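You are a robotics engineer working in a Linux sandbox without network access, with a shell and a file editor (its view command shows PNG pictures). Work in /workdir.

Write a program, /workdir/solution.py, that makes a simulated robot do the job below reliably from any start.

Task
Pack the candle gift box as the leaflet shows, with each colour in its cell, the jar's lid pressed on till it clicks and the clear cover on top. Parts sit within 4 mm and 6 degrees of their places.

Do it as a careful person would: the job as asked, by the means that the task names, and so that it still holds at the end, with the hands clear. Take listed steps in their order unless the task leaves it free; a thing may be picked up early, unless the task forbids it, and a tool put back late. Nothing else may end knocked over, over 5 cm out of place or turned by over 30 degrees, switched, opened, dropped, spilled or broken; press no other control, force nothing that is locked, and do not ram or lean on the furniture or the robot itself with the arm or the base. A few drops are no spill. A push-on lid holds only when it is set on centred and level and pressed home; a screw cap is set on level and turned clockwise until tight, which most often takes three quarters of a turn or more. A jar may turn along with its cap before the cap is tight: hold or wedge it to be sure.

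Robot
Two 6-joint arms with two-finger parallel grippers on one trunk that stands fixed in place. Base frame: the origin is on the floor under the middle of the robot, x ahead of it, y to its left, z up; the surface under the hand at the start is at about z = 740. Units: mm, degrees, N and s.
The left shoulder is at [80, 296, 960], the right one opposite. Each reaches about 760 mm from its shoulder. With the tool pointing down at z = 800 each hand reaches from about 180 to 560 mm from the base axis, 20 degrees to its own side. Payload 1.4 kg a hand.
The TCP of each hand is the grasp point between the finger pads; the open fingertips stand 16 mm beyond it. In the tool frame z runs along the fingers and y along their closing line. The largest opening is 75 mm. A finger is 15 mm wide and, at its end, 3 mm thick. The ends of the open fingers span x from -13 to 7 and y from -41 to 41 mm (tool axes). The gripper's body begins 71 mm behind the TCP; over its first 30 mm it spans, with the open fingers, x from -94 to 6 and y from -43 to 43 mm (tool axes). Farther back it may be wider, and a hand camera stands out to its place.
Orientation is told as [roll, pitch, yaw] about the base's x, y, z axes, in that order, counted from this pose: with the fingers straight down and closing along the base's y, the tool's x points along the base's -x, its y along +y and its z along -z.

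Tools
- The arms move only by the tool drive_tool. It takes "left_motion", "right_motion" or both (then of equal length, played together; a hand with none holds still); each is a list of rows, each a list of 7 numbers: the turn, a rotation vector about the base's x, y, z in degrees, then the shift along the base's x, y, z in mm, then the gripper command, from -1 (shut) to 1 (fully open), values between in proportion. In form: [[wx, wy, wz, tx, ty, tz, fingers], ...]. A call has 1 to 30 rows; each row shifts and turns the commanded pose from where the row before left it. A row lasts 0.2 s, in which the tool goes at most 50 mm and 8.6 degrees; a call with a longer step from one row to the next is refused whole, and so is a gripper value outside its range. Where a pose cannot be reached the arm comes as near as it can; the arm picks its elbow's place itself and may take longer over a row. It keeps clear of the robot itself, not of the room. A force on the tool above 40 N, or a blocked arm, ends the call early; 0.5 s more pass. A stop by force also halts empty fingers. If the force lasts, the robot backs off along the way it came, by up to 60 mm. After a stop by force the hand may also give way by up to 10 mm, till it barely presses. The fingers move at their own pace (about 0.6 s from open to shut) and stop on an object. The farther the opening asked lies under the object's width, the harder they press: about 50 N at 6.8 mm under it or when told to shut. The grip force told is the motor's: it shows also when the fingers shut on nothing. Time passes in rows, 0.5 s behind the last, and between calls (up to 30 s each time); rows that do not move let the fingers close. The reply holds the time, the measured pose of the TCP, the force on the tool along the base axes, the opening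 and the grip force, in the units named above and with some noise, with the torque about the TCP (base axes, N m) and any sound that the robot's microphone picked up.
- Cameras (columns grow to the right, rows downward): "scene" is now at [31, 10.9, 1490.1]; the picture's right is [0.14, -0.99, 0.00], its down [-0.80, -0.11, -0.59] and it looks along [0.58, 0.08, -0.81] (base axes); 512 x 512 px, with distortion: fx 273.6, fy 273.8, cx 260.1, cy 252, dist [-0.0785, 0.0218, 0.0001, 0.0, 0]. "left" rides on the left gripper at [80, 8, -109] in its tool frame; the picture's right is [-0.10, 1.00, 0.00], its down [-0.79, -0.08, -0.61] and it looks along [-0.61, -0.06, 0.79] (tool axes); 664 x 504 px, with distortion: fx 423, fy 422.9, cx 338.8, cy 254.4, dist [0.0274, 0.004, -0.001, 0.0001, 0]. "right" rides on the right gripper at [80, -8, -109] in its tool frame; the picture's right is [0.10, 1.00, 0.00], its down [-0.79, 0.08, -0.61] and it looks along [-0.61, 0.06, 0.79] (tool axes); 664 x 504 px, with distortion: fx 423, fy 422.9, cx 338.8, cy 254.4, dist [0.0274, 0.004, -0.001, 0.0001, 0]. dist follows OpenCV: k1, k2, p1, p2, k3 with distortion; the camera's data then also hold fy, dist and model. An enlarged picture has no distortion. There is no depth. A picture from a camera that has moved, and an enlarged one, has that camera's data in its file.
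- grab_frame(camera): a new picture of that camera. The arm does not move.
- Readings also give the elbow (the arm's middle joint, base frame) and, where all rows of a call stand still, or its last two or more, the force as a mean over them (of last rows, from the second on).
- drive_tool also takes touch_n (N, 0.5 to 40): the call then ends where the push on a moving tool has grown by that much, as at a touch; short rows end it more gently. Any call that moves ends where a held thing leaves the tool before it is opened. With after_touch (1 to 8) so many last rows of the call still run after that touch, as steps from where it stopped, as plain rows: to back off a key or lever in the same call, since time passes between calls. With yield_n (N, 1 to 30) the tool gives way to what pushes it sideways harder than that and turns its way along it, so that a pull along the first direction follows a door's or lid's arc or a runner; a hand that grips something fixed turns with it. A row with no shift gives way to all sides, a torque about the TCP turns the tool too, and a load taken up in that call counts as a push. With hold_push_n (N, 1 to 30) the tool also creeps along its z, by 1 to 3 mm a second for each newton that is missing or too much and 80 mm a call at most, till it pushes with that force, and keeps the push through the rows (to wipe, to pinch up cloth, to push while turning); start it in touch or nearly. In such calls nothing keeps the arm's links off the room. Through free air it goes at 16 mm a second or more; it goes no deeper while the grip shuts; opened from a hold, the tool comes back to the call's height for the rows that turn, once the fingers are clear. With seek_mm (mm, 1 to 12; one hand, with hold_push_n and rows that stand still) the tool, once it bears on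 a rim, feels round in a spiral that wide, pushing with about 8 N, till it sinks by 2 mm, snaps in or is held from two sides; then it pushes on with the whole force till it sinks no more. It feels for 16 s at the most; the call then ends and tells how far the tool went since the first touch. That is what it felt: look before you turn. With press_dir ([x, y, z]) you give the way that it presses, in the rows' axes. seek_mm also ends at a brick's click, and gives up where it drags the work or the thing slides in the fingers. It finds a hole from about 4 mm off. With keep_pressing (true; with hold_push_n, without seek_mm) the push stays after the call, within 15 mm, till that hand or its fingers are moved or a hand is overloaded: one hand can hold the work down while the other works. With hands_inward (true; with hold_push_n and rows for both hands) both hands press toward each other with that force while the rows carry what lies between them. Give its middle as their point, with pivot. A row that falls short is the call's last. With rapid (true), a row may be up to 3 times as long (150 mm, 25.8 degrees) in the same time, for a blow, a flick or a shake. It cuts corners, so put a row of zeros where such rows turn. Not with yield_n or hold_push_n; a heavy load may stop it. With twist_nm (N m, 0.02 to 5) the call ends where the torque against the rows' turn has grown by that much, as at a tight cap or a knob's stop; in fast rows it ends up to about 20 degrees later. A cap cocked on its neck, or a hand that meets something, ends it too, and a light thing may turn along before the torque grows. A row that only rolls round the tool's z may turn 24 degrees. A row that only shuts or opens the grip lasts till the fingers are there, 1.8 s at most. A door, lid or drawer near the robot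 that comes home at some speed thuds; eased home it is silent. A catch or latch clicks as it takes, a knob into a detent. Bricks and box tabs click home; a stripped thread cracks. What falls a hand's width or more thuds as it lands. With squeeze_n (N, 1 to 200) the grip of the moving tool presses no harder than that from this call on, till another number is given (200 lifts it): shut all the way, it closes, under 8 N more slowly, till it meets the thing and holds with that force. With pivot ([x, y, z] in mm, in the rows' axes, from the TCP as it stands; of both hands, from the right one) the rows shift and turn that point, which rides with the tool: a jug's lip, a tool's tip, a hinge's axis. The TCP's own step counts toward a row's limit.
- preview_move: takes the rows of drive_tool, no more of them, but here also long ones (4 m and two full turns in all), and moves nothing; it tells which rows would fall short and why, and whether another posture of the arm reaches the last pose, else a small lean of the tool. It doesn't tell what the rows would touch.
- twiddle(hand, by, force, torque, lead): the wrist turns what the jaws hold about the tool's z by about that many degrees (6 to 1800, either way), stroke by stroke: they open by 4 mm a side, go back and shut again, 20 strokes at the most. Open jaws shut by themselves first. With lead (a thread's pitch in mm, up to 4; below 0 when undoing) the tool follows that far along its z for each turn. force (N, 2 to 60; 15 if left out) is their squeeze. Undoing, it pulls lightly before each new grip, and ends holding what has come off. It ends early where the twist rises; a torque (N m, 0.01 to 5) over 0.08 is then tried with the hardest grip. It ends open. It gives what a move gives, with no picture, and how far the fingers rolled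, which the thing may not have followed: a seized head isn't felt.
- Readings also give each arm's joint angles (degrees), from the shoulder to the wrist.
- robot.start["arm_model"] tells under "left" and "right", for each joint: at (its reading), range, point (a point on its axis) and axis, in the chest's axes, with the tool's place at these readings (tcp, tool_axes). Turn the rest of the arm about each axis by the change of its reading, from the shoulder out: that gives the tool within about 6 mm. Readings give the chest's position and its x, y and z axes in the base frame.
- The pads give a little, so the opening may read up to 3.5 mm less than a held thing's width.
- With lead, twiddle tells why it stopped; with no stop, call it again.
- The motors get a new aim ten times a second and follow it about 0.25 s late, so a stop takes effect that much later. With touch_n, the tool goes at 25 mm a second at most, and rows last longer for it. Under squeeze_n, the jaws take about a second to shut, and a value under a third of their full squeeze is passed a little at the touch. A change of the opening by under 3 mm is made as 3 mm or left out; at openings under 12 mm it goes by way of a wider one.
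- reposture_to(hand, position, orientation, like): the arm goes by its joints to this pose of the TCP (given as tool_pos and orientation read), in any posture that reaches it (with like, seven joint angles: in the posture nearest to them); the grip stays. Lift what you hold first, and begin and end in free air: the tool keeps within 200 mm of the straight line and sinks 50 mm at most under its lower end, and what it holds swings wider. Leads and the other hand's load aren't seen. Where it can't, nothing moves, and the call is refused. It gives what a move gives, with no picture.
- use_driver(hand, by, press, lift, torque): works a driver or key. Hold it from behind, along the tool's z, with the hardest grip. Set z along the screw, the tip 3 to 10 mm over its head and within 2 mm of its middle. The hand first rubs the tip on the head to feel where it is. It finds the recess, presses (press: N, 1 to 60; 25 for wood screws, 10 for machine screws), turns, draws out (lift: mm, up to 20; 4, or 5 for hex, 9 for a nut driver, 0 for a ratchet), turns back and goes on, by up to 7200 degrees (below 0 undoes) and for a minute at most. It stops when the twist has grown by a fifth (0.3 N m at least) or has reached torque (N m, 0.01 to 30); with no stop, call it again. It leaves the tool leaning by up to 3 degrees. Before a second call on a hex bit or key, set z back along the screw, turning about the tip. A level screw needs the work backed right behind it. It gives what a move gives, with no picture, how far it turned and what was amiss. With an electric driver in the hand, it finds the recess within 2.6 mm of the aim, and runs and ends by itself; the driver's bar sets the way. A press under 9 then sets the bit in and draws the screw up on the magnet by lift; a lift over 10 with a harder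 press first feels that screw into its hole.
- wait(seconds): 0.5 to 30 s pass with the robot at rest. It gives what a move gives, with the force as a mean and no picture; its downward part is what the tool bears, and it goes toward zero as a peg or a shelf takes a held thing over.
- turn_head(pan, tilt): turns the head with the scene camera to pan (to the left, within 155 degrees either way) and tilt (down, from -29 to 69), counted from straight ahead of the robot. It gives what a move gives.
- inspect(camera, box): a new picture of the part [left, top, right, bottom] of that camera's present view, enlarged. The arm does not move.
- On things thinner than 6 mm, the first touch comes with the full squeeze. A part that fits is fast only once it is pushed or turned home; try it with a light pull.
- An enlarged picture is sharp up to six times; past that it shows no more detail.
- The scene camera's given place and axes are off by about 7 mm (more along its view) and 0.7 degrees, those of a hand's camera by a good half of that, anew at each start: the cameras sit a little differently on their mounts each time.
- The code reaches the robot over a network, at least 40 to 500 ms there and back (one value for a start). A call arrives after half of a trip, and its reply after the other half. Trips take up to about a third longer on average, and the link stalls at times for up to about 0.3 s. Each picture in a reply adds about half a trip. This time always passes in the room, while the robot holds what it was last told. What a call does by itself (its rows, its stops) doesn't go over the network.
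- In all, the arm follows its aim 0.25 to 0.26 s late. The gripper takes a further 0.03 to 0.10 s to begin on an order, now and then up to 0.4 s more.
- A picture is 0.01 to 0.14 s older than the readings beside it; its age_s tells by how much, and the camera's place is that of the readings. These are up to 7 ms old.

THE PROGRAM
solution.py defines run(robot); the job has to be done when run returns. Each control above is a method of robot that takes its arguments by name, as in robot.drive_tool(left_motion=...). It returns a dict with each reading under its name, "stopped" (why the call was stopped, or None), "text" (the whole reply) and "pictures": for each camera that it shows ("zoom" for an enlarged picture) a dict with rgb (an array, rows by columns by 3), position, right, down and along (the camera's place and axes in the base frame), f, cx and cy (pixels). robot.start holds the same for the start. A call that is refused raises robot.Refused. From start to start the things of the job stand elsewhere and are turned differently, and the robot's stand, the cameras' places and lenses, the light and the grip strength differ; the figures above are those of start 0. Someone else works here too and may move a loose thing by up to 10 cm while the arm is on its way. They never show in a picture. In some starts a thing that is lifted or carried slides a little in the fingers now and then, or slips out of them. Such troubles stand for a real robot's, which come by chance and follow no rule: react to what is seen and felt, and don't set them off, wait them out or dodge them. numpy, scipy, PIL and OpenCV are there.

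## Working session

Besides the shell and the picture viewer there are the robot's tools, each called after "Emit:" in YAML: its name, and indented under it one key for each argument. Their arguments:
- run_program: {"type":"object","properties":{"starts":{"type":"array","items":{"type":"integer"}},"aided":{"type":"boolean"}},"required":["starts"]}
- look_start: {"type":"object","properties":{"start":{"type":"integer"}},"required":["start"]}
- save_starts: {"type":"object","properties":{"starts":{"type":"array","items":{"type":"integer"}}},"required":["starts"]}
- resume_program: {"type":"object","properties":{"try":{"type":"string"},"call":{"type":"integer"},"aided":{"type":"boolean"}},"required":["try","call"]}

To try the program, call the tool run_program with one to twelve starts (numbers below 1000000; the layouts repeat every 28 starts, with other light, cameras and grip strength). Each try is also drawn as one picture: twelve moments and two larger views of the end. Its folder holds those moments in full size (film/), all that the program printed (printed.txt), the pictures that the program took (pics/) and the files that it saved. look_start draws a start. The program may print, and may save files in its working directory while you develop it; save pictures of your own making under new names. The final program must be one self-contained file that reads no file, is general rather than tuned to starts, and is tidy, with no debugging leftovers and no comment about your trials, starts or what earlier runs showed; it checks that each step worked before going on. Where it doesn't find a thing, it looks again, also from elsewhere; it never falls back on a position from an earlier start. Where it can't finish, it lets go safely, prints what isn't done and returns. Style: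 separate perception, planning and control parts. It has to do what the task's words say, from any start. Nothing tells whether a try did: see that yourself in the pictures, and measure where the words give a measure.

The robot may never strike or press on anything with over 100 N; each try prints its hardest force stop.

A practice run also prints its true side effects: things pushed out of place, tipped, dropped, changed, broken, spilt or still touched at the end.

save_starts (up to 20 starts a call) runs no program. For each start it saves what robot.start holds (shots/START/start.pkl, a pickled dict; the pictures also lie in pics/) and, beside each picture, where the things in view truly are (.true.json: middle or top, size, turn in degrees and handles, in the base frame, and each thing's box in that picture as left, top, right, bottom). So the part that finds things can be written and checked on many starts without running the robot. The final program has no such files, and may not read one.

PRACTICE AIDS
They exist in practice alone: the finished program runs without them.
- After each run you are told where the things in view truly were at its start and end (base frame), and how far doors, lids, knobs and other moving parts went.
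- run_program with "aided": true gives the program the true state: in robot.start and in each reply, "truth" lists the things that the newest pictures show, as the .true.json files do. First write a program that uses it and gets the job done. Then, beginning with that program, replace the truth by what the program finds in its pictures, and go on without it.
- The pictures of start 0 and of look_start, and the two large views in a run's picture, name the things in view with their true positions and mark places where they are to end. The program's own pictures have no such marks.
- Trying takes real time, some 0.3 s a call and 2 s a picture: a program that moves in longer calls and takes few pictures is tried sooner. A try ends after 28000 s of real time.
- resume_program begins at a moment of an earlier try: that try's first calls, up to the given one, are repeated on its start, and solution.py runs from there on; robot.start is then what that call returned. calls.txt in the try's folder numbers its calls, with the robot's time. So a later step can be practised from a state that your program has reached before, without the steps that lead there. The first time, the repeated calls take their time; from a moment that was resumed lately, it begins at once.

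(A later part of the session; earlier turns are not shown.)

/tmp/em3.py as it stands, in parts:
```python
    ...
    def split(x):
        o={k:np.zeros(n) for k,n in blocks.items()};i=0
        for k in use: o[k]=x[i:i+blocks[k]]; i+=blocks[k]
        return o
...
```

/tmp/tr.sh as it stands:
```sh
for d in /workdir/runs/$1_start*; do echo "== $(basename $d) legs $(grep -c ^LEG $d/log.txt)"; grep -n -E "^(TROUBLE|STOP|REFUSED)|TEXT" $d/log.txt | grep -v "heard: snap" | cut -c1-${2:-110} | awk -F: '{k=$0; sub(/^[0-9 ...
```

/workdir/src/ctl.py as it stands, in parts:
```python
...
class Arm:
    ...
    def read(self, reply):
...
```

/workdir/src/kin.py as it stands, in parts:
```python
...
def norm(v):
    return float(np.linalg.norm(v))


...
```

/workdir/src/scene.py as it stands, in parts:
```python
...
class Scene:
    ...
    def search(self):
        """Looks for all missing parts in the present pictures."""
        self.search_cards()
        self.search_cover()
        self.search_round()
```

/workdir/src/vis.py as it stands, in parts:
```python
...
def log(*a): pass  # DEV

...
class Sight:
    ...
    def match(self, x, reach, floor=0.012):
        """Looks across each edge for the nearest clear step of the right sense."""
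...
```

Emit:
run_program:
  starts: [56,57,58,60,61,62,63,64,65,67,68,75]

```text
start 56: the program ran to its end; ended at 813 s after 467 calls; force stops 0; side effects: none; picture: runs/031_start56/film.png
truly, at the start (base frame, mm): short card divider middle [483.0, 245.0, 766.0], turned 0.0 degrees; short card divider middle [483.0, 212.0, 766.0], turned 0.0 degrees; long card divider middle [483.0, 179.0, 766.0], turned 0.0 degrees; long card divider middle [483.0, 146.0, 766.0], turned 0.0 degrees; pink tulip gift candle middle [534.0, -355.0, 776.0], turned 131.0 degrees; pink tulip gift candle middle [327.0, -172.0, 776.0], turned 146.0 degrees; green tulip gift candle middle [342.0, 179.0, 776.0], turned -109.0 degrees; green tulip gift candle middle [369.0, -352.0, 776.0], turned 131.0 degrees; orange tulip gift candle middle [508.0, -228.0, 776.0], turned -141.0 degrees; orange tulip gift candle middle [342.0, -32.0, 776.0], turned 176.0 degrees; blue tulip gift candle middle [311.0, -279.0, 776.0], turned 117.0 degrees; blue tulip gift candle middle [518.0, -135.0, 776.0], turned -90.0 degrees; white jar candle middle [403.0, -194.0, 773.0], turned -4.0 degrees; clear box cover middle [412.0, 436.0, 794.0], turned 82.0 degrees; wooden jar lid middle [438.0, -360.0, 757.0], turned 90.0 degrees; gift box board middle [448.0, 40.0, 751.0], turned -90.0 degrees
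truly, at the end (base frame, mm): short card divider middle [512.0, 15.0, 771.0], turned -90.0 degrees; short card divider middle [450.0, 15.0, 771.0], turned -90.0 degrees; long card divider middle [481.0, -14.0, 771.0], turned 0.0 degrees; long card divider middle [481.0, 44.0, 771.0], turned -1.0 degrees; pink tulip gift candle middle [543.0, -44.0, 781.0], turned 148.0 degrees; pink tulip gift candle middle [421.0, 74.0, 781.0], turned 149.0 degrees; green tulip gift candle middle [418.0, 16.0, 781.0], turned -151.0 degrees; green tulip gift candle middle [542.0, 14.0, 781.0], turned -151.0 degrees; orange tulip gift candle middle [419.0, -42.0, 781.0], turned -91.0 degrees; orange tulip gift candle middle [542.0, 71.0, 781.0], turned -152.0 degrees; blue tulip gift candle middle [482.0, -45.0, 781.0], turned -151.0 degrees; blue tulip gift candle middle [484.0, 75.0, 781.0], turned -90.0 degrees; white jar candle middle [481.0, 15.0, 778.0], turned 27.0 degrees; clear box cover middle [482.0, 15.0, 799.0], turned -91.0 degrees; wooden jar lid middle [481.0, 15.0, 804.0], turned 140.0 degrees
The gift box is packed.

start 57: the program ran to its end; ended at 947 s after 495 calls; force stops 0; side effects: none; picture: runs/031_start57/film.png
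truly, at the start (base frame, mm): short card divider middle [433.0, 195.0, 766.0], turned 0.0 degrees; short card divider middle [433.0, 162.0, 766.0], turned 0.0 degrees; long card divider middle [433.0, 129.0, 766.0], turned 0.0 degrees; long card divider middle [433.0, 96.0, 766.0], turned 0.0 degrees; pink tulip gift candle middle [251.0, 1.0, 776.0], turned -148.0 degrees; pink tulip gift candle middle [506.0, -496.0, 760.0], turned 28.0 degrees; green tulip gift candle middle [292.0, -128.0, 776.0], turned 105.0 degrees; green tulip gift candle middle [509.0, -432.0, 776.0], turned 4.0 degrees; orange tulip gift candle middle [464.0, -249.0, 776.0], turned -155.0 degrees; orange tulip gift candle middle [288.0, -231.0, 776.0], turned 127.0 degrees; blue tulip gift candle middle [377.0, -273.0, 776.0], turned 9.0 degrees; blue tulip gift candle middle [468.0, -185.0, 776.0], turned -90.0 degrees; white jar candle middle [383.0, -189.0, 773.0], turned 10.0 degrees; clear box cover middle [509.0, 395.0, 792.0], turned -165.0 degrees; wooden jar lid middle [304.0, -455.0, 755.0], turned 17.0 degrees; shallow pink gift box middle [433.0, -35.0, 768.0], turned -90.0 degrees
truly, at the end (base frame, mm): short card divider middle [464.0, -36.0, 771.0], turned -90.0 degrees; short card divider middle [402.0, -35.0, 771.0], turned -90.0 degrees; long card divider middle [433.0, -64.0, 771.0], turned 0.0 degrees; long card divider middle [433.0, -6.0, 771.0], turned 0.0 degrees; pink tulip gift candle middle [495.0, -92.0, 781.0], turned 152.0 degrees; pink tulip gift candle middle [372.0, 23.0, 781.0], turned 150.0 degrees; green tulip gift candle middle [370.0, -34.0, 781.0], turned 90.0 degrees; green tulip gift candle middle [496.0, -34.0, 781.0], turned 90.0 degrees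; orange tulip gift candle middle [496.0, 24.0, 781.0], turned -150.0 degrees; orange tulip gift candle middle [370.0, -92.0, 781.0], turned 91.0 degrees; blue tulip gift candle middle [432.0, -91.0, 781.0], turned 30.0 degrees; blue tulip gift candle middle [434.0, 23.0, 781.0], turned -30.0 degrees; white jar candle middle [433.0, -34.0, 778.0], turned 40.0 degrees; clear box cover middle [434.0, -34.0, 799.0], turned 90.0 degrees; wooden jar lid middle [433.0, -34.0, 804.0], turned 138.0 degrees
The gift box is packed.

start 58: the program ran to its end; ended at 1013 s after 540 calls; force stops 0; side effects: none; picture: runs/031_start58/film.png
truly, at the start (base frame, mm): short card divider middle [483.0, 245.0, 766.0], turned 0.0 degrees; short card divider middle [483.0, 212.0, 766.0], turned 0.0 degrees; long card divider middle [483.0, 179.0, 766.0], turned 0.0 degrees; long card divider middle [483.0, 146.0, 766.0], turned 0.0 degrees; pink tulip gift candle middle [431.0, -330.0, 776.0], turned -10.0 degrees; pink tulip gift candle middle [457.0, -141.0, 776.0], turned -91.0 degrees; green tulip gift candle middle [352.0, -342.0, 776.0], turned 102.0 degrees; green tulip gift candle middle [427.0, -247.0, 776.0], turned -156.0 degrees; orange tulip gift candle middle [390.0, -466.0, 759.0], turned -170.0 degrees; orange tulip gift candle middle [319.0, -253.0, 776.0], turned 56.0 degrees; blue tulip gift candle middle [330.0, 25.0, 776.0], turned -115.0 degrees; blue tulip gift candle middle [518.0, -135.0, 776.0], turned -90.0 degrees; white jar candle middle [281.0, -70.0, 769.0], turned -126.0 degrees; clear box cover middle [408.0, 401.0, 794.0], turned 67.0 degrees; wooden jar lid middle [478.0, -411.0, 754.0], turned 153.0 degrees;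 gift box board middle [448.0, 40.0, 751.0], turned -90.0 degrees
truly, at the end (base frame, mm): short card divider middle [451.0, 17.0, 771.0], turned -90.0 degrees; short card divider middle [513.0, 17.0, 771.0], turned -90.0 degrees; long card divider middle [482.0, -13.0, 771.0], turned 0.0 degrees; long card divider middle [482.0, 46.0, 771.0], turned 0.0 degrees; pink tulip gift candle middle [544.0, -41.0, 781.0], turned 30.0 degrees; pink tulip gift candle middle [421.0, 74.0, 781.0], turned -90.0 degrees; green tulip gift candle middle [422.0, 14.0, 781.0], turned 150.0 degrees; green tulip gift candle middle [544.0, 16.0, 781.0], turned -90.0 degrees; orange tulip gift candle middle [543.0, 75.0, 781.0], turned 31.0 degrees; orange tulip gift candle middle [419.0, -42.0, 781.0], turned -150.0 degrees; blue tulip gift candle middle [482.0, 77.0, 781.0], turned -90.0 degrees; blue tulip gift candle middle [482.0, -42.0, 781.0], turned -90.0 degrees; white jar candle middle [483.0, 16.0, 778.0], turned -89.0 degrees; clear box cover middle [483.0, 16.0, 799.0], turned -90.0 degrees; wooden jar lid middle [483.0, 16.0, 804.0], turned -79.0 degrees
The gift box is packed.

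start 60: the program ran to its end; ended at 887 s after 471 calls; force stops 0; side effects: none; picture: runs/031_start60/film.png
truly, at the start (base frame, mm): short card divider middle [433.0, 195.0, 766.0], turned 0.0 degrees; short card divider middle [433.0, 162.0, 766.0], turned 0.0 degrees; long card divider middle [433.0, 129.0, 766.0], turned 0.0 degrees; long card divider middle [433.0, 96.0, 766.0], turned 0.0 degrees; pink tulip gift candle middle [305.0, -333.0, 776.0], turned 77.0 degrees; pink tulip gift candle middle [532.0, -400.0, 776.0], turned 0.0 degrees; green tulip gift candle middle [288.0, -35.0, 776.0], turned -71.0 degrees; green tulip gift candle middle [253.0, -112.0, 776.0], turned 29.0 degrees; orange tulip gift candle middle [432.0, -422.0, 776.0], turned -136.0 degrees; orange tulip gift candle middle [352.0, -417.0, 776.0], turned 109.0 degrees; blue tulip gift candle middle [225.0, -331.0, 767.0], turned -102.0 degrees; blue tulip gift candle middle [434.0, -175.0, 776.0], turned 114.0 degrees; white jar candle middle [223.0, -230.0, 768.0], turned 127.0 degrees; clear box cover middle [361.0, 372.0, 794.0], turned 90.0 degrees; wooden jar lid middle [379.0, -264.0, 757.0], turned -82.0 degrees; gift box board middle [398.0, -10.0, 751.0], turned -90.0 degrees
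truly, at the end (base frame, mm): short card divider middle [461.0, -35.0, 771.0], turned -90.0 degrees; short card divider middle [399.0, -35.0, 771.0], turned -90.0 degrees; long card divider middle [431.0, -64.0, 771.0], turned 0.0 degrees; long card divider middle [430.0, -6.0, 771.0], turned 0.0 degrees; pink tulip gift candle middle [494.0, -95.0, 781.0], turned -151.0 degrees; pink tulip gift candle middle [370.0, 24.0, 781.0], turned 30.0 degrees; green tulip gift candle middle [493.0, -33.0, 781.0], turned -90.0 degrees; green tulip gift candle middle [370.0, -34.0, 781.0], turned 88.0 degrees; orange tulip gift candle middle [494.0, 25.0, 781.0], turned -90.0 degrees; orange tulip gift candle middle [370.0, -91.0, 781.0], turned 150.0 degrees; blue tulip gift candle middle [430.0, -91.0, 781.0], turned -151.0 degrees; blue tulip gift candle middle [432.0, 25.0, 781.0], turned 152.0 degrees; white jar candle middle [430.0, -35.0, 778.0], turned -132.0 degrees; clear box cover middle [432.0, -34.0, 799.0], turned -90.0 degrees; wooden jar lid middle [430.0, -35.0, 804.0], turned -51.0 degrees
The gift box is packed.

start 61: the program ran to its end; ended at 1022 s after 490 calls; force stops 0; side effects: none; picture: runs/031_start61/film.png
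truly, at the start (base frame, mm): short card divider middle [433.0, 295.0, 766.0], turned 0.0 degrees; short card divider middle [433.0, 262.0, 766.0], turned 0.0 degrees; long card divider middle [433.0, 229.0, 766.0], turned 0.0 degrees; long card divider middle [433.0, 196.0, 766.0], turned 0.0 degrees; pink tulip gift candle middle [256.0, 20.0, 776.0], turned -33.0 degrees; pink tulip gift candle middle [433.0, -251.0, 776.0], turned 87.0 degrees; green tulip gift candle middle [371.0, -77.0, 776.0], turned 167.0 degrees; green tulip gift candle middle [294.0, -404.0, 759.0], turned 7.0 degrees; orange tulip gift candle middle [469.0, -405.0, 759.0], turned -159.0 degrees; orange tulip gift candle middle [226.0, -112.0, 767.0], turned -14.0 degrees; blue tulip gift candle middle [319.0, -203.0, 776.0], turned -139.0 degrees; blue tulip gift candle middle [509.0, -284.0, 776.0], turned -69.0 degrees; white jar candle middle [460.0, -115.0, 773.0], turned -62.0 degrees; clear box cover middle [358.0, 432.0, 794.0], turned 169.0 degrees; wooden jar lid middle [229.0, -202.0, 749.0], turned 112.0 degrees; gift box board middle [398.0, 90.0, 751.0], turned -90.0 degrees
truly, at the end (base frame, mm): short card divider middle [401.0, 66.0, 771.0], turned -90.0 degrees; short card divider middle [463.0, 66.0, 771.0], turned -90.0 degrees; long card divider middle [431.0, 37.0, 771.0], turned 0.0 degrees; long card divider middle [432.0, 95.0, 771.0], turned 0.0 degrees; pink tulip gift candle middle [370.0, 123.0, 781.0], turned -30.0 degrees; pink tulip gift candle middle [494.0, 8.0, 781.0], turned 90.0 degrees; green tulip gift candle middle [492.0, 65.0, 781.0], turned 150.0 degrees; green tulip gift candle middle [370.0, 65.0, 781.0], turned 150.0 degrees; orange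 tulip gift candle middle [372.0, 9.0, 781.0], turned 29.0 degrees; orange tulip gift candle middle [494.0, 124.0, 781.0], turned -151.0 degrees; blue tulip gift candle middle [432.0, 8.0, 781.0], turned -150.0 degrees; blue tulip gift candle middle [432.0, 122.0, 781.0], turned -30.0 degrees; white jar candle middle [431.0, 66.0, 778.0], turned -41.0 degrees; clear box cover middle [433.0, 65.0, 799.0], turned 90.0 degrees; wooden jar lid middle [431.0, 66.0, 804.0], turned -175.0 degrees
The gift box is packed.

start 62: the program ran to its end; ended at 881 s after 540 calls; force stops 0; side effects: none; picture: runs/031_start62/film.png
truly, at the start (base frame, mm): short card divider middle [533.0, 345.0, 766.0], turned 0.0 degrees; short card divider middle [533.0, 312.0, 766.0], turned 0.0 degrees; long card divider middle [533.0, 279.0, 766.0], turned 0.0 degrees; long card divider middle [533.0, 246.0, 766.0], turned 0.0 degrees; pink tulip gift candle middle [359.0, 59.0, 776.0], turned -162.0 degrees; pink tulip gift candle middle [326.0, -24.0, 767.0], turned 101.0 degrees; green tulip gift candle middle [449.0, -37.0, 776.0], turned 87.0 degrees; green tulip gift candle middle [504.0, -199.0, 776.0], turned -2.0 degrees; orange tulip gift candle middle [568.0, -187.0, 776.0], turned -90.0 degrees; orange tulip gift candle middle [355.0, -111.0, 776.0], turned -61.0 degrees; blue tulip gift candle middle [362.0, -231.0, 776.0], turned 106.0 degrees; blue tulip gift candle middle [460.0, -298.0, 776.0], turned -93.0 degrees; white jar candle middle [488.0, -111.0, 773.0], turned -90.0 degrees; clear box cover middle [543.0, 498.0, 794.0], turned -123.0 degrees; wooden jar lid middle [568.0, -266.0, 757.0], turned 107.0 degrees
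truly, at the end (base frame, mm): short card divider middle [498.0, 118.0, 771.0], turned -90.0 degrees; short card divider middle [560.0, 118.0, 771.0], turned -90.0 degrees; long card divider middle [529.0, 89.0, 771.0], turned 0.0 degrees; long card divider middle [528.0, 147.0, 771.0], turned 0.0 degrees; pink tulip gift candle middle [592.0, 61.0, 781.0], turned -150.0 degrees; pink tulip gift candle middle [466.0, 174.0, 781.0], turned 90.0 degrees; green tulip gift candle middle [592.0, 117.0, 781.0], turned 90.0 degrees; green tulip gift candle middle [466.0, 116.0, 781.0], turned 33.0 degrees; orange tulip gift candle middle [467.0, 60.0, 781.0], turned -30.0 degrees; orange tulip gift candle middle [591.0, 173.0, 781.0], turned -30.0 degrees; blue tulip gift candle middle [528.0, 176.0, 781.0], turned 90.0 degrees; blue tulip gift candle middle [531.0, 58.0, 781.0], turned -30.0 degrees; white jar candle middle [528.0, 117.0, 778.0], turned -100.0 degrees; clear box cover middle [530.0, 117.0, 799.0], turned 90.0 degrees; wooden jar lid middle [528.0, 117.0, 804.0], turned 159.0 degrees
The gift box is packed.

start 63: the program ran to its end; ended at 1086 s after 540 calls; force stops 0; side effects: none; picture: runs/031_start63/film.png
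truly, at the start (base frame, mm): short card divider middle [533.0, 195.0, 766.0], turned 0.0 degrees; short card divider middle [533.0, 162.0, 766.0], turned 0.0 degrees; long card divider middle [533.0, 129.0, 766.0], turned 0.0 degrees; long card divider middle [533.0, 96.0, 766.0], turned 0.0 degrees; pink tulip gift candle middle [402.0, -408.0, 776.0], turned -2.0 degrees; pink tulip gift candle middle [509.0, -266.0, 776.0], turned -6.0 degrees; green tulip gift candle middle [407.0, -249.0, 776.0], turned 135.0 degrees; green tulip gift candle middle [547.0, -448.0, 776.0], turned 177.0 degrees; orange tulip gift candle middle [559.0, -367.0, 776.0], turned 75.0 degrees; orange tulip gift candle middle [332.0, -262.0, 767.0], turned 160.0 degrees; blue tulip gift candle middle [440.0, -330.0, 776.0], turned 62.0 degrees; blue tulip gift candle middle [384.0, -46.0, 776.0], turned -52.0 degrees; white jar candle middle [369.0, -165.0, 773.0], turned -21.0 degrees; clear box cover middle [573.0, 318.0, 794.0], turned -179.0 degrees; wooden jar lid middle [632.0, -390.0, 757.0], turned -36.0 degrees
truly, at the end (base frame, mm): short card divider middle [499.0, -33.0, 771.0], turned -90.0 degrees; short card divider middle [561.0, -33.0, 771.0], turned -90.0 degrees; long card divider middle [530.0, -62.0, 771.0], turned 0.0 degrees; long card divider middle [530.0, -4.0, 771.0], turned 0.0 degrees; pink tulip gift candle middle [470.0, 25.0, 781.0], turned 90.0 degrees; pink tulip gift candle middle [592.0, -92.0, 781.0], turned 29.0 degrees; green tulip gift candle middle [470.0, -33.0, 781.0], turned 91.0 degrees; green tulip gift candle middle [592.0, -35.0, 781.0], turned -91.0 degrees; orange tulip gift candle middle [469.0, -92.0, 781.0], turned -30.0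 degrees; orange tulip gift candle middle [591.0, 24.0, 781.0], turned -89.0 degrees; blue tulip gift candle middle [531.0, -93.0, 781.0], turned 90.0 degrees; blue tulip gift candle middle [531.0, 23.0, 781.0], turned -30.0 degrees; white jar candle middle [530.0, -32.0, 778.0], turned 0.0 degrees; clear box cover middle [531.0, -35.0, 799.0], turned 90.0 degrees; wooden jar lid middle [530.0, -32.0, 804.0], turned 4.0 degrees
The gift box is packed.

start 64: the program ran to its end; ended at 884 s after 477 calls; force stops 0; side effects: none; picture: runs/031_start64/film.png
truly, at the start (base frame, mm): short card divider middle [533.0, 295.0, 766.0], turned 0.0 degrees; short card divider middle [533.0, 262.0, 766.0], turned 0.0 degrees; long card divider middle [533.0, 229.0, 766.0], turned 0.0 degrees; long card divider middle [533.0, 196.0, 766.0], turned 0.0 degrees; pink tulip gift candle middle [565.0, -105.0, 776.0], turned -2.0 degrees; pink tulip gift candle middle [576.0, -336.0, 776.0], turned -61.0 degrees; green tulip gift candle middle [325.0, 16.0, 767.0], turned -171.0 degrees; green tulip gift candle middle [402.0, -345.0, 776.0], turned -62.0 degrees; orange tulip gift candle middle [580.0, -266.0, 776.0], turned 167.0 degrees; orange tulip gift candle middle [418.0, -240.0, 776.0], turned -149.0 degrees; blue tulip gift candle middle [494.0, -237.0, 776.0], turned 97.0 degrees; blue tulip gift candle middle [352.0, 88.0, 776.0], turned 150.0 degrees; white jar candle middle [488.0, -161.0, 773.0], turned -90.0 degrees; clear box cover middle [482.0, 501.0, 794.0], turned -115.0 degrees; wooden jar lid middle [493.0, -80.0, 757.0], turned 44.0 degrees
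truly, at the end (base frame, mm): short card divider middle [562.0, 68.0, 771.0], turned -90.0 degrees; short card divider middle [500.0, 68.0, 771.0], turned -90.0 degrees; long card divider middle [531.0, 39.0, 771.0], turned 0.0 degrees; long card divider middle [531.0, 97.0, 771.0], turned 0.0 degrees; pink tulip gift candle middle [592.0, 9.0, 781.0], turned 31.0 degrees; pink tulip gift candle middle [469.0, 125.0, 781.0], turned -30.0 degrees; green tulip gift candle middle [593.0, 66.0, 781.0], turned -150.0 degrees; green tulip gift candle middle [469.0, 66.0, 781.0], turned -29.0 degrees; orange tulip gift candle middle [469.0, 12.0, 781.0], turned -149.0 degrees; orange tulip gift candle middle [592.0, 126.0, 781.0], turned -150.0 degrees; blue tulip gift candle middle [531.0, 7.0, 781.0], turned 150.0 degrees; blue tulip gift candle middle [531.0, 125.0, 781.0], turned 151.0 degrees; white jar candle middle [531.0, 65.0, 778.0], turned -59.0 degrees; clear box cover middle [532.0, 66.0, 799.0], turned 90.0 degrees; wooden jar lid middle [531.0, 65.0, 804.0], turned 55.0 degrees
The gift box is packed.

start 65: the program ran to its end; ended at 1220 s after 606 calls; force stops 0; side effects: none; picture: runs/031_start65/film.png
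truly, at the start (base frame, mm): short card divider middle [483.0, 295.0, 766.0], turned 0.0 degrees; short card divider middle [483.0, 262.0, 766.0], turned 0.0 degrees; long card divider middle [483.0, 229.0, 766.0], turned 0.0 degrees; long card divider middle [483.0, 196.0, 766.0], turned 0.0 degrees; pink tulip gift candle middle [505.0, -151.0, 776.0], turned -101.0 degrees; pink tulip gift candle middle [304.0, 16.0, 776.0], turned -26.0 degrees; green tulip gift candle middle [438.0, -85.0, 776.0], turned -90.0 degrees; green tulip gift candle middle [420.0, -276.0, 776.0], turned 96.0 degrees; orange tulip gift candle middle [508.0, -404.0, 759.0], turned -20.0 degrees; orange tulip gift candle middle [319.0, -187.0, 776.0], turned -61.0 degrees; blue tulip gift candle middle [332.0, -346.0, 776.0], turned 123.0 degrees; blue tulip gift candle middle [518.0, -85.0, 776.0], turned -90.0 degrees; white jar candle middle [492.0, -221.0, 773.0], turned -102.0 degrees; clear box cover middle [508.0, 513.0, 792.0], turned -92.0 degrees; wooden jar lid middle [286.0, -62.0, 753.0], turned -94.0 degrees
truly, at the end (base frame, mm): short card divider middle [515.0, 64.0, 771.0], turned -91.0 degrees; short card divider middle [453.0, 65.0, 771.0], turned -91.0 degrees; long card divider middle [484.0, 36.0, 771.0], turned 0.0 degrees; long card divider middle [484.0, 93.0, 771.0], turned -1.0 degrees; pink tulip gift candle middle [424.0, 123.0, 781.0], turned 89.0 degrees; pink tulip gift candle middle [545.0, 6.0, 781.0], turned 29.0 degrees; green tulip gift candle middle [545.0, 65.0, 781.0], turned -91.0 degrees; green tulip gift candle middle [423.0, 65.0, 781.0], turned 150.0 degrees; orange tulip gift candle middle [421.0, 8.0, 781.0], turned 29.0 degrees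; orange tulip gift candle middle [547.0, 122.0, 781.0], turned -30.0 degrees; blue tulip gift candle middle [484.0, 6.0, 781.0], turned -151.0 degrees; blue tulip gift candle middle [486.0, 122.0, 781.0], turned -90.0 degrees; white jar candle middle [485.0, 65.0, 778.0], turned -63.0 degrees; clear box cover middle [485.0, 65.0, 799.0], turned 90.0 degrees; wooden jar lid middle [485.0, 65.0, 804.0], turned -113.0 degrees
The gift box is packed.

start 67: the program ran to its end; ended at 1147 s after 631 calls; force stops 0; side effects: none; picture: runs/031_start67/film.png
truly, at the start (base frame, mm): short card divider middle [533.0, 295.0, 766.0], turned 0.0 degrees; short card divider middle [533.0, 262.0, 766.0], turned 0.0 degrees; long card divider middle [533.0, 229.0, 766.0], turned 0.0 degrees; long card divider middle [533.0, 196.0, 766.0], turned 0.0 degrees; pink tulip gift candle middle [391.0, -124.0, 776.0], turned -121.0 degrees; pink tulip gift candle middle [568.0, -161.0, 776.0], turned -90.0 degrees; green tulip gift candle middle [440.0, -321.0, 776.0], turned -42.0 degrees; green tulip gift candle middle [448.0, -238.0, 776.0], turned -164.0 degrees; orange tulip gift candle middle [568.0, -237.0, 776.0], turned -90.0 degrees; blue tulip gift candle middle [363.0, -241.0, 776.0], turned 43.0 degrees; blue tulip gift candle middle [554.0, -94.0, 776.0], turned 168.0 degrees; white jar candle middle [473.0, -141.0, 773.0], turned 149.0 degrees; clear box cover middle [542.0, 453.0, 794.0], turned 60.0 degrees; wooden jar lid middle [657.0, -273.0, 754.0], turned 47.0 degrees; shallow pink gift box middle [533.0, 65.0, 768.0], turned -90.0 degrees; gift box board middle [498.0, 90.0, 751.0], turned -90.0 degrees
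truly, at the end (base frame, mm): short card divider middle [503.0, 64.0, 771.0], turned -90.0 degrees; short card divider middle [565.0, 63.0, 771.0], turned -90.0 degrees; long card divider middle [533.0, 35.0, 771.0], turned -1.0 degrees; long card divider middle [534.0, 93.0, 771.0], turned 0.0 degrees; pink tulip gift candle middle [472.0, 122.0, 781.0], turned 33.0 degrees; pink tulip gift candle middle [594.0, 7.0, 781.0], turned -90.0 degrees; green tulip gift candle middle [474.0, 64.0, 781.0], turned 30.0 degrees; green tulip gift candle middle [596.0, 65.0, 781.0], turned -150.0 degrees; orange tulip gift candle middle [473.0, 7.0, 781.0], turned -28.0 degrees; orange tulip gift candle middle [597.0, 121.0, 781.0], turned -30.0 degrees; blue tulip gift candle middle [533.0, 121.0, 781.0], turned 29.0 degrees; blue tulip gift candle middle [532.0, 4.0, 781.0], turned -150.0 degrees; white jar candle middle [534.0, 64.0, 778.0], turned -179.0 degrees; clear box cover middle [535.0, 63.0, 799.0], turned -90.0 degrees; wooden jar lid middle [534.0, 64.0, 804.0], turned 87.0 degrees
The gift box is packed.

start 68: the program ran to its end; ended at 954 s after 564 calls; force stops 0; side effects: none; picture: runs/031_start68/film.png
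truly, at the start (base frame, mm): short card divider middle [533.0, 195.0, 766.0], turned 0.0 degrees; short card divider middle [533.0, 162.0, 766.0], turned 0.0 degrees; long card divider middle [533.0, 129.0, 766.0], turned 0.0 degrees; long card divider middle [533.0, 96.0, 766.0], turned 0.0 degrees; pink tulip gift candle middle [368.0, -185.0, 776.0], turned 4.0 degrees; pink tulip gift candle middle [499.0, -182.0, 776.0], turned 16.0 degrees; green tulip gift candle middle [394.0, -422.0, 776.0], turned 73.0 degrees; green tulip gift candle middle [454.0, -333.0, 776.0], turned 92.0 degrees; orange tulip gift candle middle [378.0, -339.0, 776.0], turned 93.0 degrees; orange tulip gift candle middle [354.0, -264.0, 776.0], turned 41.0 degrees; blue tulip gift candle middle [704.0, -367.0, 759.0], turned -91.0 degrees; blue tulip gift candle middle [379.0, -100.0, 776.0], turned -79.0 degrees; white jar candle middle [508.0, -261.0, 773.0], turned 41.0 degrees; clear box cover middle [440.0, 353.0, 794.0], turned -29.0 degrees; shallow pink gift box middle [533.0, -35.0, 768.0], turned -90.0 degrees; gift box board middle [498.0, -10.0, 751.0], turned -90.0 degrees
truly, at the end (base frame, mm): short card divider middle [502.0, -35.0, 771.0], turned -90.0 degrees; short card divider middle [564.0, -35.0, 771.0], turned -90.0 degrees; long card divider middle [533.0, -64.0, 771.0], turned 0.0 degrees; long card divider middle [533.0, -6.0, 771.0], turned 0.0 degrees; pink tulip gift candle middle [472.0, 24.0, 781.0], turned 31.0 degrees; pink tulip gift candle middle [597.0, -92.0, 781.0], turned 30.0 degrees; green tulip gift candle middle [595.0, -35.0, 781.0], turned 150.0 degrees; green tulip gift candle middle [470.0, -36.0, 781.0], turned 152.0 degrees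; orange tulip gift candle middle [595.0, 24.0, 781.0], turned 150.0 degrees; orange tulip gift candle middle [473.0, -92.0, 781.0], turned 90.0 degrees; blue tulip gift candle middle [534.0, -91.0, 781.0], turned -90.0 degrees; blue tulip gift candle middle [534.0, 25.0, 781.0], turned -90.0 degrees; white jar candle middle [532.0, -35.0, 778.0], turned 80.0 degrees; clear box cover middle [534.0, -34.0, 799.0], turned -90.0 degrees; wooden jar lid middle [532.0, -35.0, 804.0], turned -52.0 degrees
The gift box is packed.

start 75: the program ran to its end; ended at 886 s after 522 calls; force stops 0; side effects: none; picture: runs/031_start75/film.png
truly, at the start (base frame, mm): short card divider middle [583.0, 295.0, 766.0], turned 0.0 degrees; short card divider middle [583.0, 262.0, 766.0], turned 0.0 degrees; long card divider middle [583.0, 229.0, 766.0], turned 0.0 degrees; long card divider middle [583.0, 196.0, 766.0], turned 0.0 degrees; pink tulip gift candle middle [407.0, -59.0, 776.0], turned -55.0 degrees; pink tulip gift candle middle [487.0, -93.0, 776.0], turned 2.0 degrees; green tulip gift candle middle [516.0, -236.0, 776.0], turned -4.0 degrees; green tulip gift candle middle [460.0, -334.0, 776.0], turned 15.0 degrees; orange tulip gift candle middle [531.0, -299.0, 776.0], turned 162.0 degrees; orange tulip gift candle middle [436.0, 105.0, 776.0], turned 142.0 degrees; blue tulip gift candle middle [541.0, -158.0, 776.0], turned 66.0 degrees; blue tulip gift candle middle [412.0, -135.0, 776.0], turned 37.0 degrees; white jar candle middle [373.0, -243.0, 768.0], turned 134.0 degrees; clear box cover middle [680.0, 451.0, 792.0], turned 5.0 degrees; wooden jar lid middle [642.0, -327.0, 757.0], turned 16.0 degrees
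truly, at the end (base frame, mm): short card divider middle [519.0, 69.0, 771.0], turned -89.0 degrees; short card divider middle [581.0, 69.0, 771.0], turned -89.0 degrees; long card divider middle [551.0, 40.0, 771.0], turned 0.0 degrees; long card divider middle [550.0, 98.0, 771.0], turned 0.0 degrees; pink tulip gift candle middle [489.0, 126.0, 781.0], turned -30.0 degrees; pink tulip gift candle middle [614.0, 12.0, 781.0], turned 31.0 degrees; green tulip gift candle middle [611.0, 69.0, 781.0], turned 30.0 degrees; green tulip gift candle middle [489.0, 66.0, 781.0], turned 90.0 degrees; orange tulip gift candle middle [490.0, 10.0, 781.0], turned -149.0 degrees; orange tulip gift candle middle [612.0, 128.0, 781.0], turned 150.0 degrees; blue tulip gift candle middle [552.0, 10.0, 781.0], turned 91.0 degrees; blue tulip gift candle middle [551.0, 129.0, 781.0], turned 31.0 degrees; white jar candle middle [549.0, 70.0, 778.0], turned 147.0 degrees; clear box cover middle [549.0, 68.0, 799.0], turned -89.0 degrees; wooden jar lid middle [549.0, 70.0, 804.0], turned 27.0 degrees
The gift box is packed.
```

```bash
cd /workdir; bash /tmp/tr.sh 031 130 8 | grep -v STOP; cat > /tmp/acc.py <<'EOF'
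import re,glob,sys,numpy as np
np.set_printoptions(precision=2,suppress=True,linewidth=200)
def vec(s): return np.array([float(v) for v in s.split()])
rows=[]
for f in sorted(sum([glob.glob('/workdir/runs/%s_start*/log.txt'%r) for r in sys.argv[1:]],[])):
    for blk in open(f).read().split('\nLEG ')[1:]:
        L=blk.split('\n'); m=re.match(r'\d+ (\w+ tulip|jar|lid|closed jar) (\w+) cost \d+ \[(.*?)\] -> \[(.*?)\] \[(.*?)\]',L[0])
        if not m or 'TROUBLE' in blk or 'lower 0' not in blk: continue
        i=[k for k,l in enumerate(L) if 'lower 0' in l][-1]
        pre=[l for l in L[:i] if 'settle' in l][-1]; post=[l for l in L[i:] if 'settle' in l][-1]; push=[l for l in L[i:] if 'push' in l]
        name={'lid':'closed jar'}.get(m[1],m[1])
        sv=[l for l in L[i:] if l.strip().startswith(name+' [')]
        if not sv: continue
        p=vec(re.search(r'\[(.*?)\]',sv[-1])[1])[:2]; e=p-np.round(p/[62,58])*[62,58]
        g=lambda l: vec(re.findall(r'\[(.*?)\]',l)[-1])
        rows.append((name.split()[-1],m[2],e,g(pre),g(post),int(post.split()[1]),len(push),np.round(p/[62,58]),f))
for kind in ('tulip','jar'):
  for h in ('left','right'):
    R=[r for r in rows if r[0]==kind and r[1]==h]
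    if not R: continue
    E=np.array([r[2] for r in R]); M=np.array([-r[4][3:5] for r in R]); n=np.linalg.norm(E,axis=1)
    print(kind,h,len(R),'err mean',E.mean(0),'sd',E.std(0),'| tool miss mean',M.mean(0),'sd',M.std(0),'| rest mean',(E-M).mean(0),'sd',(E-M).std(0),'| >2,2.5,3.2:',[(n>t).sum() for t in (2,2.5,3.2)])
for r in rows:
    if np.linalg.norm(r[2])>2.4: print(r[0],r[1],r[7],'err',r[2],'post',r[4],'tries',r[5],r[6],r[8][14:25])
EOF
python3 /tmp/acc.py 027 030 031
```

```text
== 031_start56 legs 15
== 031_start57 legs 19
== 031_start58 legs 20
357:TROUBLE the orange tulip is not where it was
== 031_start60 legs 15
     x13
== 031_start61 legs 18
== 031_start62 legs 16
211:TROUBLE the long divider does not go into its place
== 031_start63 legs 20
== 031_start64 legs 15
== 031_start65 legs 21
233:TROUBLE the long divider does not go into its place
495:TROUBLE the pink tulip is not where it was
== 031_start67 legs 20
386:TROUBLE the lid does not go into its place
462:TROUBLE the left hand was stopped: stopped in row 6 (left hand): the held thing left the tool; the commanded pose is now the m
463:TROUBLE the orange tulip slipped out
== 031_start68 legs 19
== 031_start75 legs 17
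tulip left 95 err mean [ 0.5  -0.31] sd [1.08 1.33] | tool miss mean [-0.05 -0.15] sd [0.56 0.5 ] | rest mean [ 0.55 -0.16] sd [0.96 1.23] | >2,2.5,3.2: [np.int64(24), np.int64(12), np.int64(5)]
tulip right 195 err mean [0.98 0.09] sd [1.02 1.07] | tool miss mean [0.06 0.11] sd [0.65 0.63] | rest mean [ 0.92 -0.02] sd [0.81 0.92] | >2,2.5,3.2: [np.int64(52), np.int64(24), np.int64(7)]
jar left 20 err mean [ 0.38 -0.31] sd [0.61 0.92] | tool miss mean [-0.1  -0.07] sd [0.65 0.45] | rest mean [ 0.48 -0.24] sd [0.58 0.72] | >2,2.5,3.2: [np.int64(2), np.int64(0), np.int64(0)]
jar right 46 err mean [0.39 0.21] sd [0.83 0.71] | tool miss mean [-0.23  0.05] sd [0.62 0.52] | rest mean [0.62 0.15] sd [0.49 0.63] | >2,2.5,3.2: [np.int64(2), np.int64(1), np.int64(0)]
tulip right [ 0. -1.] err [1.47 1.94] post [-0.25  0.14  0.01 -0.16 -0.52 -1.96] tries 0 1 027_start20
tulip right [-1.  1.] err [0.97 2.4 ] post [-0.15  0.21 -0.08 -0.96 -0.53 -0.68] tries 0 1 027_start23
tulip right [ 1. -1.] err [2.75 0.07] post [-0.08  0.38  0.05 -1.27  0.06 -0.27] tries 3 2 027_start24
tulip right [ 0. -1.] err [2.05 1.73] post [-0.14  0.19 -0.04 -0.89 -0.88 -0.46] tries 0 1 027_start24
tulip right [-1. -1.] err [1.92 1.71] post [ 0.01  0.1  -0.05 -0.43 -0.35 -0.99] tries 0 1 027_start24
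jar right [0. 0.] err [2.31 1.26] post [-0.26  0.26  0.14 -1.12 -1.21 -1.1 ] tries 3 1 027_start25
tulip right [ 0. -1.] err [ 3.15 -0.72] post [ 0.05  0.42 -0.03 -1.11 -0.72 -0.89] tries 3 1 027_start25
tulip left [ 1. -1.] err [-1.28  3.6 ] post [ 0.12  0.26  0.07 -0.43  0.55 -1.8 ] tries 0 1 027_start26
tulip left [1. 1.] err [2.71 0.41] post [ 0.13  0.06  0.01 -0.07  0.58 -0.38] tries 0 1 027_start33
tulip left [1. 1.] err [-0.16 -2.87] post [ 0.21 -0.28  0.06  0.54  0.8  -0.27] tries 0 1 027_start39
tulip right [ 0. -1.] err [2.45 1.43] post [-0.44  0.57  0.08 -1.7  -1.83  0.69] tries 3 1 027_start39
tulip left [-1.  1.] err [ 1.91 -1.47] post [ 0.08  0.08  0.04  0.    0.92 -1.12] tries 0 1 030_start38
tulip right [1. 1.] err [3.39 3.47] post [-0.71  0.67  0.09 -3.12 -3.41 -0.13] tries 3 2 030_start45
tulip right [1. 0.] err [1.9 1.5] post [-0.02 -0.11 -0.09 -0.31 -0.31 -0.72] tries 0 1 030_start45
tulip right [ 0. -1.] err [ 2.41 -1.96] post [-0.26  0.41  0.13 -0.37 -0.5  -0.32] tries 1 1 030_start45
tulip right [-1. -1.] err [2.53 2.65] post [-0.07  0.12 -0.23 -0.82 -0.93 -1.54] tries 0 1 030_start48
tulip left [1. 1.] err [ 2.33 -2.41] post [ 0.02  0.3   0.11 -0.96  0.21 -1.66] tries 0 1 030_start49
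tulip left [1. 1.] err [ 0.37 -2.6 ] post [-0.11  0.06  0.15  0.75  0.1  -0.44] tries 0 1 030_start49
tulip left [ 1. -0.] err [-2.99 -0.29] post [ 0.03 -0.   -0.15  0.49  0.99  0.22] tries 1 1 030_start50
tulip right [ 1. -1.] err [3.43 2.96] post [-0.37  0.28  0.06 -2.22 -0.99  0.84] tries 3 2 030_start50
tulip left [-1.  0.] err [3.37 3.22] post [ 0.59 -0.4  -0.35  0.11  0.39 -0.66] tries 2 1 030_start50
tulip right [0. 1.] err [2.99 0.03] post [-0.31 -0.08  0.08  0.12 -1.    0.52] tries 0 1 030_start51
tulip right [ 0. -1.] err [ 2.97 -0.56] post [-0.04  0.1   0.06 -0.87 -0.09 -0.45] tries 0 1 030_start51
tulip left [0. 1.] err [ 0.28 -2.46] post [ 0.02 -0.06  0.1   0.13  1.09 -1.28] tries 3 1 030_start52
tulip right [ 0. -1.] err [ 2.53 -0.92] post [ 0.1  -0.05 -0.09 -0.58 -0.84 -0.47] tries 0 1 030_start52
tulip right [-1. -1.] err [2.04 1.5 ] post [-0.17  0.23 -0.01 -0.74 -1.06 -0.88] tries 3 1 030_start53
tulip left [ 1. -1.] err [ 1.71 -1.94] post [ 0.16  0.23 -0.14 -0.96  0.53 -0.26] tries 2 1 030_start55
tulip left [0. 1.] err [1.76 1.7 ] post [ 0.03  0.28 -0.   -0.45  0.58 -0.15] tries 1 1 030_start55
tulip right [-1. -1.] err [ 3.56 -0.15] post [ 0.16 -0.05 -0.05 -0.79 -0.14 -0.59] tries 0 1 030_start55
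tulip right [0. 1.] err [2.36 1.89] post [-0.03  0.2  -0.2  -0.89 -0.52 -2.28] tries 1 1 031_start56
tulip right [ 0. -1.] err [ 1.84 -2.37] post [-0.   -0.08  0.19  0.02  0.87 -0.28] tries 1 1 031_start56
tulip left [0. 1.] err [0.8  2.44] post [-0.03  0.11 -0.09 -0.24 -0.98  0.76] tries 0 1 031_start58
tulip right [-1. -0.] err [ 2.17 -1.8 ] post [-0.23  0.2   0.04 -0.95 -0.22 -0.16] tries 1 1 031_start58
tulip right [ 1. -1.] err [ 1.82 -2.56] post [-0.61 -0.12  0.4  -0.96  0.96 -1.42] tries 1 1 031_start60
tulip right [-1. -1.] err [2.11 1.23] post [-0.03  0.29 -0.29 -0.66 -0.59 -1.05] tries 0 1 031_start60
tulip right [-1. -1.] err [2.56 0.83] post [-0.08  0.09 -0.02 -0.33 -0.62 -1.19] tries 0 1 031_start61
tulip left [1. 1.] err [ 0.72 -2.5 ] post [ 0.15  0.14  0.09 -0.57  0.96 -0.31] tries 0 1 031_start62
tulip right [ 0. -1.] err [ 1.91 -1.46] post [-0.09  0.16  0.03 -0.82  0.21 -0.98] tries 1 1 031_start62
tulip right [-1. -1.] err [3.34 0.26] post [-0.02 -0.08 -0.06 -0.68 -0.8  -0.86] tries 1 1 031_start62
tulip right [-1. -1.] err [0.32 3.  ] post [-0.05  0.   -0.19 -0.15 -0.37 -0.48] tries 0 1 031_start64
tulip left [1. 0.] err [-0.48  4.08] post [ 0.2   0.11 -0.13 -0.9  -0.58  1.23] tries 2 1 031_start65
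tulip left [0. 1.] err [ 2.11 -1.3 ] post [ 0.15  0.11  0.   -0.22  0.53 -0.66] tries 0 1 031_start65
tulip right [-0. -1.] err [-1.62 -2.16] post [ 0.03 -0.06 -0.05  0.69  0.95 -1.81] tries 0 1 031_start67
tulip left [0. 1.] err [ 2.64 -2.03] post [ 0.07 -0.05 -0.08 -0.47  1.01 -0.44] tries 3 2 031_start68
tulip right [ 0. -1.] err [3.01 2.3 ] post [-0.2   0.22 -0.03 -1.   -0.58 -0.97] tries 3 2 031_start68
tulip right [ 0. -1.] err [1.1  2.15] post [-0.13 -0.18 -0.06  0.94 -0.17 -0.75] tries 0 1 031_start68
tulip right [-1. -1.] err [2.43 0.53] post [-0.15  0.12  0.08 -0.66  0.64 -0.9 ] tries 0 1 031_start68
tulip right [-1. -0.] err [ 0.47 -2.39] post [ 0.14  0.29  0.12  0.72  0.87 -0.93] tries 1 1 031_start75
```

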